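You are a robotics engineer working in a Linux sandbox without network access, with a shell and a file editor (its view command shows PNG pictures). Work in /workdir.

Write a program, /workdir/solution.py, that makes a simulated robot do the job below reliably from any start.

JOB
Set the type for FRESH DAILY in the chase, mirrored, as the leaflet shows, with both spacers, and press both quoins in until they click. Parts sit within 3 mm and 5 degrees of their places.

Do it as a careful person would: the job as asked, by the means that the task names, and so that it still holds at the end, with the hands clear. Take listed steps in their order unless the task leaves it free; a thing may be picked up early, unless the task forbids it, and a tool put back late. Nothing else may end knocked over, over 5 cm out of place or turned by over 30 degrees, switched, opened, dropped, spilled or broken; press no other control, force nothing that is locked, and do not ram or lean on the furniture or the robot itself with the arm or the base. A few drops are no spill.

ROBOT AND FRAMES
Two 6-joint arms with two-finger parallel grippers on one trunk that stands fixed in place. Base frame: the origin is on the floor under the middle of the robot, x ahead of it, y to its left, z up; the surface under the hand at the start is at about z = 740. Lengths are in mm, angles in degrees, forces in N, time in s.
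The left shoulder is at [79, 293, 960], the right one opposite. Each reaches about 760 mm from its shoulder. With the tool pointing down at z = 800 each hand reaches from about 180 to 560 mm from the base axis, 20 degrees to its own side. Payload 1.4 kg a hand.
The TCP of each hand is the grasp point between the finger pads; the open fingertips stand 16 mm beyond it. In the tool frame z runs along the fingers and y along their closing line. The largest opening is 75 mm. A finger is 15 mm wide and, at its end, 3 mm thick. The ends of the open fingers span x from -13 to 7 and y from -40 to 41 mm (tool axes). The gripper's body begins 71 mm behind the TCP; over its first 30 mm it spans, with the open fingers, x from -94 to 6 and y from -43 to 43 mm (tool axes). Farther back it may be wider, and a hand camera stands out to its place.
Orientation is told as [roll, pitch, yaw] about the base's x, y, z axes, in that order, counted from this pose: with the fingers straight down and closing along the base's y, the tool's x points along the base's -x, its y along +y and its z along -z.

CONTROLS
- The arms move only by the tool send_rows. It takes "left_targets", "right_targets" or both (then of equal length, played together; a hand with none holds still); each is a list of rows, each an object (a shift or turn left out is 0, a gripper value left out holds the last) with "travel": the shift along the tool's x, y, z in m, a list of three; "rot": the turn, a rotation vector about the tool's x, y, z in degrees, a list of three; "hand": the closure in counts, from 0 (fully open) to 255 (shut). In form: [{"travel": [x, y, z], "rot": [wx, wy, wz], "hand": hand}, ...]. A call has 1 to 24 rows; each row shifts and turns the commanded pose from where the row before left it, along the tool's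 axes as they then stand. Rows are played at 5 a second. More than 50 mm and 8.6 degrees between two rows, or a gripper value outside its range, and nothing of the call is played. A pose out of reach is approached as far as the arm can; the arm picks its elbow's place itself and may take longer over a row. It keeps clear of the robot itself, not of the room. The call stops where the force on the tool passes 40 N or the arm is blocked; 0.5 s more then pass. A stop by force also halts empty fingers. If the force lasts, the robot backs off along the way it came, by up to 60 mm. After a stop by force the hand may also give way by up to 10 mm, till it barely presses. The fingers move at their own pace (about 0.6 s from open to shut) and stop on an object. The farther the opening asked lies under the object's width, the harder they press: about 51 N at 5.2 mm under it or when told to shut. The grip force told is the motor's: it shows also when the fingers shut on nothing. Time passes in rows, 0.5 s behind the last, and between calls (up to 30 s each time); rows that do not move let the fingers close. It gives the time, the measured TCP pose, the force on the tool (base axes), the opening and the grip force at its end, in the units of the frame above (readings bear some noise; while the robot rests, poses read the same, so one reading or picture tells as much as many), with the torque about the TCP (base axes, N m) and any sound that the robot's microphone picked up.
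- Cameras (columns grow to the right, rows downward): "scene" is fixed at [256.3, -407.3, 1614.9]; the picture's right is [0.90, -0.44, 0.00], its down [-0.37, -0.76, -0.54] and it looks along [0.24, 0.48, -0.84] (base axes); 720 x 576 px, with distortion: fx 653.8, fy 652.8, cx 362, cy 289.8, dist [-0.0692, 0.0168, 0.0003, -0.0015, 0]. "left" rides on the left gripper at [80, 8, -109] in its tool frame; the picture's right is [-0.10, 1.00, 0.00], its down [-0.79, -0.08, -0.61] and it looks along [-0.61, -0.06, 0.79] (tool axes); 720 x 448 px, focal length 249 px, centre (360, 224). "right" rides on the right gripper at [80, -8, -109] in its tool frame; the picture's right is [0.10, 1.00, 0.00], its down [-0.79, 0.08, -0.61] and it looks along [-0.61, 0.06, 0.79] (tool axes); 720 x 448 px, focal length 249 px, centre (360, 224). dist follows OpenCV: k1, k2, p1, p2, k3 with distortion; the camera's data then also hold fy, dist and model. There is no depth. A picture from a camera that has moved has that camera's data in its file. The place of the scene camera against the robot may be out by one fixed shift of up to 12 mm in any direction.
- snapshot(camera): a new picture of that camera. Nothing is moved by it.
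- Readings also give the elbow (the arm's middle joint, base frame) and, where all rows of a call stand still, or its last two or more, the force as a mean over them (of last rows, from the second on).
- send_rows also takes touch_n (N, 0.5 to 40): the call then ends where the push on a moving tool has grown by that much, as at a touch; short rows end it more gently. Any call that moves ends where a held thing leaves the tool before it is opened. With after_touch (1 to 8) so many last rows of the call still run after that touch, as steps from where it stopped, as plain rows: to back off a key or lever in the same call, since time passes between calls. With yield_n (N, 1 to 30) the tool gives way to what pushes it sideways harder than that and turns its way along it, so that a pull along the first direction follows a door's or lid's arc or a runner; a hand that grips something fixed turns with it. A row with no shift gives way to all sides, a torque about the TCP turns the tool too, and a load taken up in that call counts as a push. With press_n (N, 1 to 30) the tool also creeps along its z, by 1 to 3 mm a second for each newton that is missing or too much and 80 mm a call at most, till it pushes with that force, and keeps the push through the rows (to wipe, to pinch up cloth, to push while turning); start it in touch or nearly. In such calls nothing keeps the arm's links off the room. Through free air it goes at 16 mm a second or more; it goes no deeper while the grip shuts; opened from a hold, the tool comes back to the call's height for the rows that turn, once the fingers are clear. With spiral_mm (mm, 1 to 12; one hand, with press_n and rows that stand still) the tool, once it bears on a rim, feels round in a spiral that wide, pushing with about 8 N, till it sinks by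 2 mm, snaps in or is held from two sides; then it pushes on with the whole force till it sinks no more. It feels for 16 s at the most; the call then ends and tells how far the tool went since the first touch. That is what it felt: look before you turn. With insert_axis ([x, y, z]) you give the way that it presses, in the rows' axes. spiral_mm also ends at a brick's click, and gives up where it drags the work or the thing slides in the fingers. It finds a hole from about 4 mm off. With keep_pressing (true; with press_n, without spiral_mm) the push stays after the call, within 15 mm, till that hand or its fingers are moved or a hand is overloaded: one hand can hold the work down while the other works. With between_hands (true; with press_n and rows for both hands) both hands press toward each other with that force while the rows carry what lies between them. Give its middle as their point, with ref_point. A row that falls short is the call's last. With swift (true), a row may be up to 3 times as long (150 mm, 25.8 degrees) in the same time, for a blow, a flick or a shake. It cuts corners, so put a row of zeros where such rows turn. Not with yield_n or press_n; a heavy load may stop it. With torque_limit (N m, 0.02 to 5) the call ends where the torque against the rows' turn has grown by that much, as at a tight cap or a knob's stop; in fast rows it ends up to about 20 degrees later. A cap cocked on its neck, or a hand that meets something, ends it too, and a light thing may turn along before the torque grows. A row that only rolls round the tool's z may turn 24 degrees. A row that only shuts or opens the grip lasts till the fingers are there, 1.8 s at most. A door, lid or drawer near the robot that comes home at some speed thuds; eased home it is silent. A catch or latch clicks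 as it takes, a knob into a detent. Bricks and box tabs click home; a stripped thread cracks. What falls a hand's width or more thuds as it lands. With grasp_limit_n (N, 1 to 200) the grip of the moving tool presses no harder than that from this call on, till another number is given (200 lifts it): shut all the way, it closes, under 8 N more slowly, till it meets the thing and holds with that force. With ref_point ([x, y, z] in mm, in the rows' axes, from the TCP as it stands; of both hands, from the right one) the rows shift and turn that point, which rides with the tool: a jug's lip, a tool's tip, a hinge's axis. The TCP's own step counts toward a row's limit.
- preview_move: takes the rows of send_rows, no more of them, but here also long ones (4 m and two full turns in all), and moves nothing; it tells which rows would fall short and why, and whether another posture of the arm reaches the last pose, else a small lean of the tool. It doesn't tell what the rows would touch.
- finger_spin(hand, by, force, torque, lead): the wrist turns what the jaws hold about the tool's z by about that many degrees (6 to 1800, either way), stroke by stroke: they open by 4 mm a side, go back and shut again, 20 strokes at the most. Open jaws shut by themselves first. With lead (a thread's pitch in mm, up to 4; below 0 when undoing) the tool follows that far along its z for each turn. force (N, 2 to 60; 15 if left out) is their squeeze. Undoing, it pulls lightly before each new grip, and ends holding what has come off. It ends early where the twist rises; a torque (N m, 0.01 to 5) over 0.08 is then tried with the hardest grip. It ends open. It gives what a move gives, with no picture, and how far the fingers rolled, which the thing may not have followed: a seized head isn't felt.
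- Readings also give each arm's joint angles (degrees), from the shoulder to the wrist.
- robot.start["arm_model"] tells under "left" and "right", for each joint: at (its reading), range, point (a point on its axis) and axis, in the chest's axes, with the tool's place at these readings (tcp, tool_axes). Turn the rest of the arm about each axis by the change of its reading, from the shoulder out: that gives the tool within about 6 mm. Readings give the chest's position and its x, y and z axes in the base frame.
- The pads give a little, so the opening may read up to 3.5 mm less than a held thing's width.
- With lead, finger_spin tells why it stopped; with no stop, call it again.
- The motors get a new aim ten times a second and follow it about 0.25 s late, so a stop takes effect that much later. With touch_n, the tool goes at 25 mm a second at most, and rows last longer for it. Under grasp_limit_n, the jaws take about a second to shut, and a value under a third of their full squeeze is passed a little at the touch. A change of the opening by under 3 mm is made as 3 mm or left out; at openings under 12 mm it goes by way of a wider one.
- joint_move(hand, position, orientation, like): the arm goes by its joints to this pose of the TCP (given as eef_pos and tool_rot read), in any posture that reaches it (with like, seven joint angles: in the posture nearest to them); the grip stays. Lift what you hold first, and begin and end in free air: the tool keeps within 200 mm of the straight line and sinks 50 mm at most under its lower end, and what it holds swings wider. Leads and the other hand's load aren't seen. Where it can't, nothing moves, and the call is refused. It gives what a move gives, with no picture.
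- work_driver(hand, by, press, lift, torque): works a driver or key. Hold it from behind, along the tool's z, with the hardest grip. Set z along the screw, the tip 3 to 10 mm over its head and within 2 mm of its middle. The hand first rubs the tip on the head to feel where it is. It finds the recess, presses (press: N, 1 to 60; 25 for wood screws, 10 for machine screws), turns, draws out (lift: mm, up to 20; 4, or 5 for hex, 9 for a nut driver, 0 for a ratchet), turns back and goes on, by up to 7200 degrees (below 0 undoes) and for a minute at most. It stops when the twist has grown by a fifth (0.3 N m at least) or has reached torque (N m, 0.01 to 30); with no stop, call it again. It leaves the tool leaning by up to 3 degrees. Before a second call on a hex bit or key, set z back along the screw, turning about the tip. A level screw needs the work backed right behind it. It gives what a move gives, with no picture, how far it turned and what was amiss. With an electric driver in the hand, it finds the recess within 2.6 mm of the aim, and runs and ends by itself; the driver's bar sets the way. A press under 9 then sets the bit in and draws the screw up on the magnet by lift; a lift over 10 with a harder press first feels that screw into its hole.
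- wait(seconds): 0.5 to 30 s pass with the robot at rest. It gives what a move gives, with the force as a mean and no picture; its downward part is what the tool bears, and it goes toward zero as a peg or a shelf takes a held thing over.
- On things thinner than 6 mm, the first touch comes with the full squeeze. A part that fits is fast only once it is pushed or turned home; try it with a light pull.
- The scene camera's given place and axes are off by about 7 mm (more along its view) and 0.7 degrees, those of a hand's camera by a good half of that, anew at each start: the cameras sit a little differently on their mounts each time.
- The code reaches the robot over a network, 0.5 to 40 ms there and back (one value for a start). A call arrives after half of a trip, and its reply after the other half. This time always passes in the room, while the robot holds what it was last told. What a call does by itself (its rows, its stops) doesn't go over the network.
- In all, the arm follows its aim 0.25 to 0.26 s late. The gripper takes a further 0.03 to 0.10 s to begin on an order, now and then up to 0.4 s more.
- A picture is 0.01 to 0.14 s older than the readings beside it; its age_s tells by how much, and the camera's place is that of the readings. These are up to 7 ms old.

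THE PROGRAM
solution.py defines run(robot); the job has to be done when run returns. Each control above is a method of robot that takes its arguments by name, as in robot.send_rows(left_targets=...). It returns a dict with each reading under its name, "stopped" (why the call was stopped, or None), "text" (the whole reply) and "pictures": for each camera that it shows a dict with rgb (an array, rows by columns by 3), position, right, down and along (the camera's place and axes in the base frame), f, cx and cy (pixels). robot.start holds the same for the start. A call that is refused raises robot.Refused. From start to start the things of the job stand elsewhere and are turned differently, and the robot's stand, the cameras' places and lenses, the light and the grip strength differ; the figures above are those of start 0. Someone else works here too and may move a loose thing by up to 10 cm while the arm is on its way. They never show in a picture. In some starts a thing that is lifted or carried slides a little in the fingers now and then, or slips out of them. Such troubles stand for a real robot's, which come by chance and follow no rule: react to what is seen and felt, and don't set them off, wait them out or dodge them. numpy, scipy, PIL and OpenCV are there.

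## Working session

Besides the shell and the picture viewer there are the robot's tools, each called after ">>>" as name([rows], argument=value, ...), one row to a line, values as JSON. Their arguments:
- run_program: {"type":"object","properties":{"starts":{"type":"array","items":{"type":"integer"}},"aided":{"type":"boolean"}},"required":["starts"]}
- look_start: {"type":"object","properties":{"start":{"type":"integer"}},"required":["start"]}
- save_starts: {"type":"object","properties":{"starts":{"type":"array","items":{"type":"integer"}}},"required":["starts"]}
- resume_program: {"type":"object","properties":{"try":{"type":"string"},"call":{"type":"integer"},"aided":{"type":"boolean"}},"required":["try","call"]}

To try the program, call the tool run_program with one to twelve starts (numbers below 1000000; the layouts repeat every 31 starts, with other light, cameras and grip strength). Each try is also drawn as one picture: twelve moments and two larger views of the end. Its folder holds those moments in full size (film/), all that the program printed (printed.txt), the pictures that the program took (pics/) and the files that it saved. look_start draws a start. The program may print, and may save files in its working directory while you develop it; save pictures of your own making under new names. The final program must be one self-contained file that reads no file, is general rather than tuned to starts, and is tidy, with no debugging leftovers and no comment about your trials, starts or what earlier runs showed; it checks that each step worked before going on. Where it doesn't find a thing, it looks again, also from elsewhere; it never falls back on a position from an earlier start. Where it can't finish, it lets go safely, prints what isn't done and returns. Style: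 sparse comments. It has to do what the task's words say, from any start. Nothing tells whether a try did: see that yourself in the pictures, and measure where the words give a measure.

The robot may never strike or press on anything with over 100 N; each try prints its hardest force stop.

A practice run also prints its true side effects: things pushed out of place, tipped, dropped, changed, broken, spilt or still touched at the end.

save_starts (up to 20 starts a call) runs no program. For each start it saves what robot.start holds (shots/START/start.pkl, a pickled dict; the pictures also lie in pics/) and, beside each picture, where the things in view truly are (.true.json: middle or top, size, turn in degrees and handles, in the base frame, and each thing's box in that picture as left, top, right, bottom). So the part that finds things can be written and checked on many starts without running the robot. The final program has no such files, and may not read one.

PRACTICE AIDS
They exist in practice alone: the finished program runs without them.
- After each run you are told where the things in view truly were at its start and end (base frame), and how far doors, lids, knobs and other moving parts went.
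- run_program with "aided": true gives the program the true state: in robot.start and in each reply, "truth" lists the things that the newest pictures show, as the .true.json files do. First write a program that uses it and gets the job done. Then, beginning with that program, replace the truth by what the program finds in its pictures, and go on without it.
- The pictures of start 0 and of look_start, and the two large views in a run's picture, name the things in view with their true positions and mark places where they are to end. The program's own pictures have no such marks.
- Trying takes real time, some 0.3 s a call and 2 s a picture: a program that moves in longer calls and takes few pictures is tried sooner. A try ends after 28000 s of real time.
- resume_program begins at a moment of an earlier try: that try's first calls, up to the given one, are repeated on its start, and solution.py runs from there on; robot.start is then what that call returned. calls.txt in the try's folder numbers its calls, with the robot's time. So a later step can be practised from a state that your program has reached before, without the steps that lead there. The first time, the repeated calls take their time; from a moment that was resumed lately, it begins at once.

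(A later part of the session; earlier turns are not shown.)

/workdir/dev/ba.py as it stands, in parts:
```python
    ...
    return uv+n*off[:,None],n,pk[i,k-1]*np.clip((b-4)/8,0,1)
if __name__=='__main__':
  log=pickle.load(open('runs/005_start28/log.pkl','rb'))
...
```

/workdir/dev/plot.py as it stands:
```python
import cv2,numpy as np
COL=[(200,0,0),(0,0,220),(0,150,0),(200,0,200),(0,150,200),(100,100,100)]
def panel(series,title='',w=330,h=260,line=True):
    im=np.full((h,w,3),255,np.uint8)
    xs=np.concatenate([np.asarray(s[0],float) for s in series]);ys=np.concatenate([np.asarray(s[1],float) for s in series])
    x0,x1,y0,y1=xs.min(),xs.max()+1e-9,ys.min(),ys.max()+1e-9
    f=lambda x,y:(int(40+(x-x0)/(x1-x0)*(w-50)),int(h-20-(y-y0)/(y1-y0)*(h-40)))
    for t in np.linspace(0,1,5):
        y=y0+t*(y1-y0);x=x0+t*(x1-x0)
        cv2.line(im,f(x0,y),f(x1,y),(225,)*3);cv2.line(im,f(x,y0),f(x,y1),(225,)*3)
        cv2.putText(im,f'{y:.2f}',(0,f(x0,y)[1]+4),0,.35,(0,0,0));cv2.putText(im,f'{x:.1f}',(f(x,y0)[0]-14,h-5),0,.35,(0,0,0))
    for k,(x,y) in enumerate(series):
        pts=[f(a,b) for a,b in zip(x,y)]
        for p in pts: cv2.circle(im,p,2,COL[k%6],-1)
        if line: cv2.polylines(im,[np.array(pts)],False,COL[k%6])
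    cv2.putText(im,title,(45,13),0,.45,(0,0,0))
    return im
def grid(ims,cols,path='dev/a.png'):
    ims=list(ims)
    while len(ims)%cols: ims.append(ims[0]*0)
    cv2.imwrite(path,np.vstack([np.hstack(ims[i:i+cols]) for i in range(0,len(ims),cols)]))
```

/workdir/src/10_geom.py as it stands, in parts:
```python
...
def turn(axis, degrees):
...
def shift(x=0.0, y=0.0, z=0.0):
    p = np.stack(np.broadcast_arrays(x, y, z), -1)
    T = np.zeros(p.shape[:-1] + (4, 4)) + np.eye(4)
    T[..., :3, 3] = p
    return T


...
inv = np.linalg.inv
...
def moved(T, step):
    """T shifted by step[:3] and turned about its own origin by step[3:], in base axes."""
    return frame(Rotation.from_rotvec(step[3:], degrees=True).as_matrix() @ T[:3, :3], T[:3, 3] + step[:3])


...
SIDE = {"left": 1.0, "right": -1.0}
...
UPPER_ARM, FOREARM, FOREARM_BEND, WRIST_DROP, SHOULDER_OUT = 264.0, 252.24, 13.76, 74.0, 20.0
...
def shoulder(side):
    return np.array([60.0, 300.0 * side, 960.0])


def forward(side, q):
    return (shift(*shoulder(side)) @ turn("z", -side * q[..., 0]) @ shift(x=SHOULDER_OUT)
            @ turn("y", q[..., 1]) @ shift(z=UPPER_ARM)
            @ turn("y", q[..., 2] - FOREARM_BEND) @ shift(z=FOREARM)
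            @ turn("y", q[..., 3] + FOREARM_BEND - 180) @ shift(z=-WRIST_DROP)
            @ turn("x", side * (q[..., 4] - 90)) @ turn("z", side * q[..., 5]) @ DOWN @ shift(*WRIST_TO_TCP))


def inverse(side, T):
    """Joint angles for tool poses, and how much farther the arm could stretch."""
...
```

>>> run_program(starts=[21,0,5,9], aided=true)

```text
start 21: the program ran to its end; ended at 544 s after 548 calls; force stops 0; side effects: none; picture: runs/018_start21/film.png
truly, at the start (base frame, mm): letter f block middle [380.0, 95.0, 754.0], turned -93.0 degrees; letter r block middle [497.0, 185.0, 754.0], turned -70.0 degrees; letter e block middle [388.0, -160.0, 754.0], turned 106.0 degrees; letter s block middle [277.0, 77.0, 754.0], turned 82.0 degrees; letter h block middle [545.0, -3.0, 754.0], turned -1.0 degrees; letter d block middle [246.0, -3.0, 754.0], turned 124.0 degrees; letter a block middle [522.0, 101.0, 754.0], turned -80.0 degrees; letter i block middle [465.0, -288.0, 754.0], turned -100.0 degrees; letter l block middle [233.0, 139.0, 754.0], turned 162.0 degrees; letter y block middle [359.0, 318.0, 754.0], turned 44.0 degrees; long spacer middle [306.0, -103.0, 746.0], turned -86.0 degrees; short spacer middle [546.0, -216.0, 746.0], turned -5.0 degrees; spring quoin middle [539.0, -108.0, 749.0], turned 47.0 degrees; spring quoin middle [342.0, 149.0, 749.0], turned 172.0 degrees; letter t block middle [320.0, 207.0, 754.0], turned -96.0 degrees; letter p block middle [245.0, -198.0, 754.0], turned -90.0 degrees
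truly, at the end (base frame, mm): letter f block middle [380.0, 95.0, 754.0], turned -93.0 degrees; letter r block middle [497.0, 185.0, 754.0], turned -70.0 degrees; letter e block middle [388.0, -160.0, 754.0], turned 106.0 degrees; letter s block middle [277.0, 77.0, 754.0], turned 82.0 degrees; letter h block middle [545.0, -3.0, 754.0], turned -1.0 degrees; letter d block middle [246.0, -3.0, 754.0], turned 124.0 degrees; letter a block middle [522.0, 101.0, 754.0], turned -80.0 degrees; letter i block middle [465.0, -288.0, 754.0], turned -100.0 degrees; letter l block middle [233.0, 139.0, 754.0], turned 162.0 degrees; letter y block middle [359.0, 318.0, 754.0], turned 44.0 degrees; long spacer middle [306.0, -103.0, 746.0], turned -86.0 degrees; short spacer middle [546.0, -216.0, 746.0], turned -5.0 degrees; spring quoin middle [539.0, -108.0, 749.0], turned 47.0 degrees; spring quoin middle [342.0, 149.0, 749.0], turned 172.0 degrees; letter p block middle [245.0, -198.0, 754.0], turned -90.0 degrees; letter t block middle [320.0, 207.0, 754.0], turned -96.0 degrees

start 0: the program ran to its end; ended at 578 s after 551 calls; force stops 0; side effects: none; picture: runs/018_start0/film.png
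truly, at the start (base frame, mm): letter f block middle [613.0, -208.0, 754.0], turned 80.0 degrees; letter r block middle [339.0, 213.0, 754.0], turned -100.0 degrees; letter e block middle [622.0, -49.0, 754.0], turned 31.0 degrees; letter s block middle [632.0, 64.0, 754.0], turned 12.0 degrees; letter h block middle [553.0, 279.0, 754.0], turned 42.0 degrees; letter d block middle [382.0, 155.0, 754.0], turned -64.0 degrees; letter a block middle [453.0, 155.0, 754.0], turned 8.0 degrees; letter i block middle [350.0, -134.0, 754.0], turned 93.0 degrees; letter l block middle [606.0, 129.0, 754.0], turned -124.0 degrees; letter y block middle [341.0, 334.0, 754.0], turned 171.0 degrees; long spacer middle [450.0, -179.0, 746.0], turned -41.0 degrees; short spacer middle [497.0, 215.0, 746.0], turned -176.0 degrees; spring quoin middle [478.0, 86.0, 749.0], turned -72.0 degrees; spring quoin middle [367.0, -82.0, 749.0], turned 69.0 degrees; letter t block middle [420.0, 207.0, 754.0], turned -96.0 degrees; letter p block middle [345.0, -198.0, 754.0], turned -90.0 degrees
truly, at the end (base frame, mm): letter f block middle [613.0, -208.0, 754.0], turned 80.0 degrees; letter r block middle [339.0, 213.0, 754.0], turned -100.0 degrees; letter e block middle [622.0, -49.0, 754.0], turned 31.0 degrees; letter s block middle [632.0, 64.0, 754.0], turned 12.0 degrees; letter h block middle [553.0, 279.0, 754.0], turned 42.0 degrees; letter d block middle [382.0, 155.0, 754.0], turned -64.0 degrees; letter a block middle [453.0, 155.0, 754.0], turned 8.0 degrees; letter i block middle [350.0, -134.0, 754.0], turned 93.0 degrees; letter l block middle [606.0, 129.0, 754.0], turned -124.0 degrees; letter y block middle [341.0, 334.0, 754.0], turned 171.0 degrees; long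 spacer middle [450.0, -179.0, 746.0], turned -41.0 degrees; short spacer middle [497.0, 215.0, 746.0], turned -176.0 degrees; spring quoin middle [478.0, 86.0, 749.0], turned -72.0 degrees; spring quoin middle [367.0, -82.0, 749.0], turned 69.0 degrees; letter p block middle [345.0, -198.0, 754.0], turned -90.0 degrees; letter t block middle [420.0, 207.0, 754.0], turned -96.0 degrees

start 5: the program ran to its end; ended at 562 s after 555 calls; force stops 0; side effects: none; picture: runs/018_start5/film.png
truly, at the start (base frame, mm): letter f block middle [461.0, -138.0, 754.0], turned -50.0 degrees; letter r block middle [422.0, 343.0, 754.0], turned 64.0 degrees; letter e block middle [324.0, -32.0, 754.0], turned -10.0 degrees; letter s block middle [327.0, 188.0, 754.0], turned -106.0 degrees; letter h block middle [493.0, 326.0, 754.0], turned 128.0 degrees; letter d block middle [395.0, 138.0, 754.0], turned 15.0 degrees; letter a block middle [583.0, 246.0, 754.0], turned -98.0 degrees; letter i block middle [338.0, -264.0, 754.0], turned -91.0 degrees; letter l block middle [454.0, -77.0, 754.0], turned -33.0 degrees; letter y block middle [535.0, 140.0, 754.0], turned -90.0 degrees; long spacer middle [392.0, -95.0, 746.0], turned -90.0 degrees; short spacer middle [414.0, 57.0, 746.0], turned -116.0 degrees; spring quoin middle [421.0, -244.0, 749.0], turned -157.0 degrees; spring quoin middle [589.0, -214.0, 749.0], turned 22.0 degrees; letter p block middle [345.0, -198.0, 754.0], turned -90.0 degrees; letter t block middle [420.0, 207.0, 754.0], turned -96.0 degrees
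truly, at the end (base frame, mm): letter f block middle [461.0, -138.0, 754.0], turned -50.0 degrees; letter r block middle [422.0, 343.0, 754.0], turned 64.0 degrees; letter e block middle [324.0, -32.0, 754.0], turned -10.0 degrees; letter s block middle [327.0, 188.0, 754.0], turned -106.0 degrees; letter h block middle [493.0, 326.0, 754.0], turned 128.0 degrees; letter d block middle [395.0, 138.0, 754.0], turned 15.0 degrees; letter a block middle [583.0, 246.0, 754.0], turned -98.0 degrees; letter i block middle [338.0, -264.0, 754.0], turned -91.0 degrees; letter l block middle [454.0, -77.0, 754.0], turned -33.0 degrees; letter y block middle [535.0, 140.0, 754.0], turned -90.0 degrees; long spacer middle [392.0, -95.0, 746.0], turned -90.0 degrees; short spacer middle [414.0, 57.0, 746.0], turned -116.0 degrees; spring quoin middle [421.0, -244.0, 749.0], turned -157.0 degrees; spring quoin middle [589.0, -214.0, 749.0], turned 22.0 degrees; letter p block middle [345.0, -198.0, 754.0], turned -90.0 degrees; letter t block middle [420.0, 207.0, 754.0], turned -96.0 degrees

start 9: the program ran to its end; ended at 549 s after 551 calls; force stops 0; side effects: none; picture: runs/018_start9/film.png
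truly, at the start (base frame, mm): letter f block middle [386.0, -247.0, 754.0], turned -61.0 degrees; letter r block middle [415.0, -37.0, 754.0], turned 179.0 degrees; letter e block middle [445.0, -187.0, 754.0], turned -10.0 degrees; letter s block middle [436.0, 104.0, 754.0], turned -59.0 degrees; letter h block middle [346.0, 126.0, 754.0], turned -167.0 degrees; letter d block middle [519.0, 157.0, 754.0], turned 166.0 degrees; letter a block middle [276.0, 220.0, 754.0], turned -69.0 degrees; letter i block middle [370.0, -139.0, 754.0], turned -102.0 degrees; letter l block middle [475.0, 210.0, 754.0], turned 86.0 degrees; letter y block middle [607.0, 225.0, 754.0], turned 75.0 degrees; long spacer middle [365.0, -32.0, 746.0], turned -98.0 degrees; short spacer middle [274.0, 55.0, 746.0], turned 21.0 degrees; spring quoin middle [464.0, -271.0, 749.0], turned -79.0 degrees; spring quoin middle [537.0, -244.0, 749.0], turned 120.0 degrees; letter p block middle [295.0, -198.0, 754.0], turned -90.0 degrees; letter t block middle [370.0, 207.0, 754.0], turned -96.0 degrees
truly, at the end (base frame, mm): letter f block middle [386.0, -247.0, 754.0], turned -61.0 degrees; letter r block middle [415.0, -37.0, 754.0], turned 179.0 degrees; letter e block middle [445.0, -187.0, 754.0], turned -10.0 degrees; letter s block middle [436.0, 104.0, 754.0], turned -59.0 degrees; letter h block middle [346.0, 126.0, 754.0], turned -167.0 degrees; letter d block middle [519.0, 157.0, 754.0], turned 166.0 degrees; letter a block middle [276.0, 220.0, 754.0], turned -69.0 degrees; letter i block middle [370.0, -139.0, 754.0], turned -102.0 degrees; letter l block middle [475.0, 210.0, 754.0], turned 86.0 degrees; letter y block middle [607.0, 225.0, 754.0], turned 75.0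 degrees; long spacer middle [365.0, -32.0, 746.0], turned -98.0 degrees; short spacer middle [274.0, 55.0, 746.0], turned 21.0 degrees; spring quoin middle [464.0, -271.0, 749.0], turned -79.0 degrees; spring quoin middle [537.0, -244.0, 749.0], turned 120.0 degrees; letter p block middle [295.0, -198.0, 754.0], turned -90.0 degrees; letter t block middle [370.0, 207.0, 754.0], turned -96.0 degrees
```

```bash
cd /workdir; cat > dev/fr.py <<'E'
from lib import *
W=np.array([1,1,-1,1,1,1]);G=collections.defaultdict(list)
for r in sorted(glob.glob('runs/018_*')):
    for l in pickle.load(open(r+'/fr.pkl','rb')): G[r[-2:],l[0],l[1]].append(l[2:])
def arms(side,q):
    E=shift(*shoulder(side))@turn('z',-side*q[0])@shift(x=SHOULDER_OUT);T=forward(side,q);c=(inv(E)@T@[-35,0,-120,1]);e=UPPER_ARM*np.sin(np.radians(q[1]));w=e+FOREARM*np.sin(np.radians(q[1]+q[2]-FOREARM_BEND))
    return np.array([w,(e+1.5*w+c[0])/3.5,(1.5*w+c[0])/2.5-e,c[0]-w,side*c[1],0])
R=[]
for k,L in G.items():
    if len(L)<38: continue
    off=np.array([l[2][-1]-l[3] for l in L[:4]]);a,b=off[::2].mean(0),off[1::2].mean(0)
    ramps={}
    for s in (1,-1):
        M=[l for l in L if l[0]=='ramp%d'%s];ramps[s]=(np.array([l[2][-1] for l in M])-M[0][1],np.array([l[3] for l in M])-M[0][1])
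    R.append(dict(k=k,x=arms(SIDE[k[1]],L[0][1]),up=np.where(W>0,a,b),dn=np.where(W>0,b,a),rep=off[:2]-off[2:],ramps=ramps,kicks=[l for l in L if l[0]=='kick']))
if __name__=='__main__':
    ks=sorted({r['k'][:2] for r in R})[:6];P=[]
    for j in range(1,5):
        P.append(panel([(np.repeat([r['x'][j] for r in R if r['k'][:2]==k],2),np.ravel([(r['up'][j],r['dn'][j]) for r in R if r['k'][:2]==k])) for k in ks],f'J{j+1} rest offset vs lever',370,260,False))
    for j in range(1,5):
        s=W[j];P.append(panel([(r['ramps'][s][0][:,j]-r['up'][j],r['ramps'][s][1][:,j]+np.random.uniform(-.03,.03)) for r in R[::4]]+[(r['ramps'][-s][0][:,j]-r['dn'][j]-.6,r['ramps'][-s][1][:,j]) for r in R[::4]],f'J{j+1} ramp',370,260))
    for j in range(1,5):
        X=[]
        for r in R:
            for _,q,c,e in r['kicks']:
                d=c[1][j]-c[0][j];X.append(((c[1][j]-q[j]-(r['up'][j] if d>0 else r['dn'][j])) if abs(d)>1e-6 else np.random.uniform(-.1,.1),e[j]-q[j]+np.random.uniform(-.04,.04)))
        P.append(panel([np.array(X).T],f'J{j+1} kick',370,260,False))
    grid(P,4);print('repeat sd',np.array([r['rep'] for r in R]).std(0)/2**.5)
E
python3 dev/fr.py
```

```text
repeat sd [[0.11 0.2  0.29 0.19 0.09 0.14]
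 [0.1  0.18 0.25 0.19 0.09 0.12]]
```

View /workdir/dev/a.png

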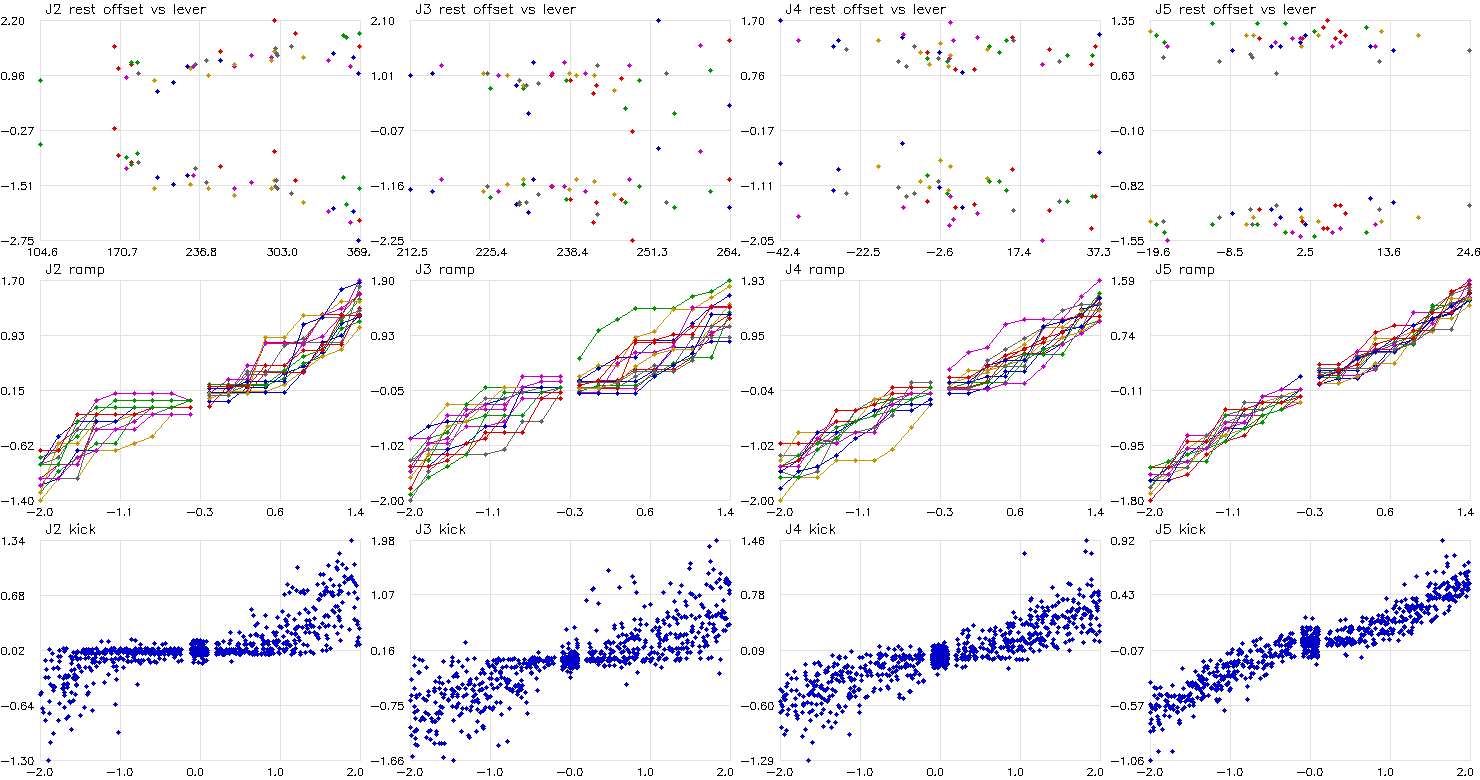

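```bash
cd /workdir; cat > dev/fr2.py <<'E'
from fr import *
from scipy.optimize import least_squares
ks=sorted({r['k'][:2] for r in R});base=np.median([(r['up']+r['dn'])/2 for r in R],0);print('mid',base,'sd',np.std([(r['up']+r['dn'])/2 for r in R],0))
res=[]
for k in ks:
    side=SIDE[k[1]];RR=[r for r in R if r['k'][:2]==k];st=pickle.load(open(f"shots/{int(k[0].strip('t'))}/start.pkl",'rb'));T0=forward(side,np.delete(st[k[1]+'_joint angles'],2))
    Q=np.array([G[r['k']][0][1] for r in RR]);mid=np.array([(r['up']+r['dn'])/2 for r in RR])
    f=lambda d:(inverse(side,moved(T0,d)@inv(T0)@forward(side,Q+mid))[0]-Q-base)
    s=least_squares(lambda d:f(d).ravel(),np.zeros(6)+.01);res+=list(f(s.x));print(k,s.x,'rot0',st[k[1]+'_tool_rot'],'half',np.mean([(r['up']-r['dn'])/2 for r in RR],0))
print('residual',np.std(res,0))
H=np.array([(r['up']-r['dn'])/2 for r in R]);X=np.array([r['x'] for r in R]);Q=np.array([G[r['k']][0][1] for r in R])
for j in range(6):
    x=np.sin(np.radians(Q[:,1]));c=np.polyfit(x,H[:,j],1);print(j+1,c,(H[:,j]-np.polyval(c,x)).std().round(2),np.polyfit(x,np.array(res)[:,j],1))
E
python3 dev/fr2.py
```

```text
mid [ 0.   -0.11 -0.14  0.   -0.09  0.03] sd [0.13 0.3  0.33 0.22 0.08 0.13]
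('21', 'left') [ 0.63  0.53 -1.21  0.07  0.08 -0.18] rot0 [0.7, -0.7, -0.5] half [0.32 1.41 1.13 1.11 1.09 0.76]
('21', 'right') [-1.82  0.33  0.64  0.11 -0.04 -0.13] rot0 [-0.4, 2.1, -0.8] half [0.44 1.34 1.19 1.25 1.21 0.97]
('t0', 'left') [-0.93 -0.55  0.41 -0.02 -0.02 -0.04] rot0 [0.8, -0.9, -0.6] half [0.38 1.29 1.04 1.16 1.32 1.01]
('t0', 'right') [ 0.91 -0.43  0.01 -0.09 -0.04 -0.03] rot0 [-0.2, -1.5, 1.1] half [0.21 1.43 1.14 1.49 1.24 1.06]
('t5', 'left') [ 0.56  0.17 -0.55 -0.    0.    0.09] rot0 [-1.5, -0.2, -1.1] half [0.39 1.4  1.06 1.05 1.21 1.04]
('t5', 'right') [-0.72 -0.04 -0.05 -0.13  0.06 -0.01] rot0 [0.1, -0.5, 0.8] half [0.43 1.38 1.22 1.19 1.01 0.81]
('t9', 'left') [-0.22  0.54 -1.03  0.02  0.19  0.02] rot0 [0.1, 1.5, 0.7] half [0.33 1.6  1.   1.44 1.14 0.89]
('t9', 'right') [ 0.71  0.58 -0.29 -0.05  0.05 -0.06] rot0 [0.6, 0.9, -1.0] half [0.26 1.43 1.1  1.37 1.03 1.01]
residual [0.11 0.19 0.22 0.16 0.06 0.14]
1 [-0.29  0.46] 0.09 [ 0.09 -0.03]
2 [1.18 0.95] 0.09 [-0.29  0.11]
3 [-0.02  1.12] 0.12 [ 0.13 -0.07]
4 [0.13 1.21] 0.17 [-0.09  0.03]
5 [0.03 1.15] 0.12 [-0.01  0.02]
6 [-0.01  0.95] 0.12 [ 0.14 -0.05]
```

```bash
cd /workdir; cat > dev/fr3.py <<'E'
from fr import *
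for j in range(6):
  for s in (1,-1):
    X=np.array([(s*(c[1][j]-q[j]-(r['up'][j] if s>0 else r['dn'][j])),s*(e[j]-q[j])) for r in R for _,q,c,e in r['kicks'] if s*(c[1][j]-c[0][j])>1e-6])
    print(j+1,s,' '.join('%.2f±%.2f'%(X[m,1].mean(),X[m,1].std()) for a in (.35,.65,.95,1.25,1.55,1.85) for m in [abs(X[:,0]-a)<.15]))
E
python3 dev/fr3.py; python3 - <<'E'
import sys;sys.path.insert(0,'/workdir/dev')
from lib import *
for f in sorted(glob.glob('runs/0[01][09]*/*.pkl'))[:3]:
    L=pickle.load(open(f,'rb'));print(f,len(L),str(L[5] if isinstance(L,list) else list(L))[:10],[type(x).__name__ for x in L[5]] if not isinstance(L[5],dict) else list(L[5]))
E
grep -n "append" dev/ex3.py dev/ex4.py | cut -c1-200
```

```text
1 1 0.04±0.11 0.05±0.11 0.10±0.12 0.22±0.16 0.37±0.20 0.46±0.17
1 -1 0.04±0.10 0.08±0.12 0.12±0.13 0.24±0.18 0.48±0.17 0.54±0.18
2 1 0.02±0.05 0.09±0.12 0.14±0.18 0.30±0.25 0.48±0.27 0.63±0.32
2 -1 0.01±0.04 0.02±0.07 0.07±0.17 0.10±0.16 0.29±0.24 0.42±0.31
3 1 0.14±0.33 0.18±0.29 0.30±0.33 0.41±0.34 0.53±0.38 0.82±0.46
3 -1 0.05±0.10 0.32±0.29 0.39±0.33 0.59±0.36 0.69±0.39 0.80±0.43
4 1 0.08±0.11 0.13±0.11 0.23±0.20 0.37±0.17 0.47±0.21 0.60±0.27
4 -1 0.09±0.14 0.11±0.14 0.26±0.18 0.34±0.25 0.46±0.25 0.57±0.19
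5 1 0.03±0.06 0.07±0.08 0.17±0.09 0.26±0.11 0.42±0.13 0.50±0.10
5 -1 0.05±0.07 0.16±0.11 0.23±0.10 0.35±0.10 0.50±0.10 0.62±0.15
6 1 0.07±0.09 0.13±0.10 0.26±0.13 0.37±0.14 0.52±0.15 0.60±0.16
6 -1 0.04±0.07 0.13±0.10 0.22±0.12 0.38±0.14 0.46±0.15 0.61±0.14
runs/009_start20/log.pkl 391 (('ramp',  ['tuple', 'ndarray', 'ndarray', 'ndarray']
runs/009_start3/log.pkl 391 (('ramp',  ['tuple', 'ndarray', 'ndarray', 'ndarray']
runs/010_start20/log.pkl 101 (('E', arr ['tuple', 'ndarray', 'ndarray', 'ndarray']
dev/ex3.py:33:            r = robot.snapshot(camera='scene'); r['read'] = R.r; LOG.append(r); print(h, R.r['right_grip_width'])
dev/ex4.py:17:                e=between(np.eye(4),inv(blend(A,B,i/n))@blend(A,B,(i+1)/n));rows.append(dict(travel=(e[:3]/1000).tolist(),rot=e[3:].tolist()))
dev/ex4.py:19:        r=robot.send_rows(right_targets=rows);q,T=rd(r);cur[0]=q;out.append((tag,np.array(qs),q,T))
```

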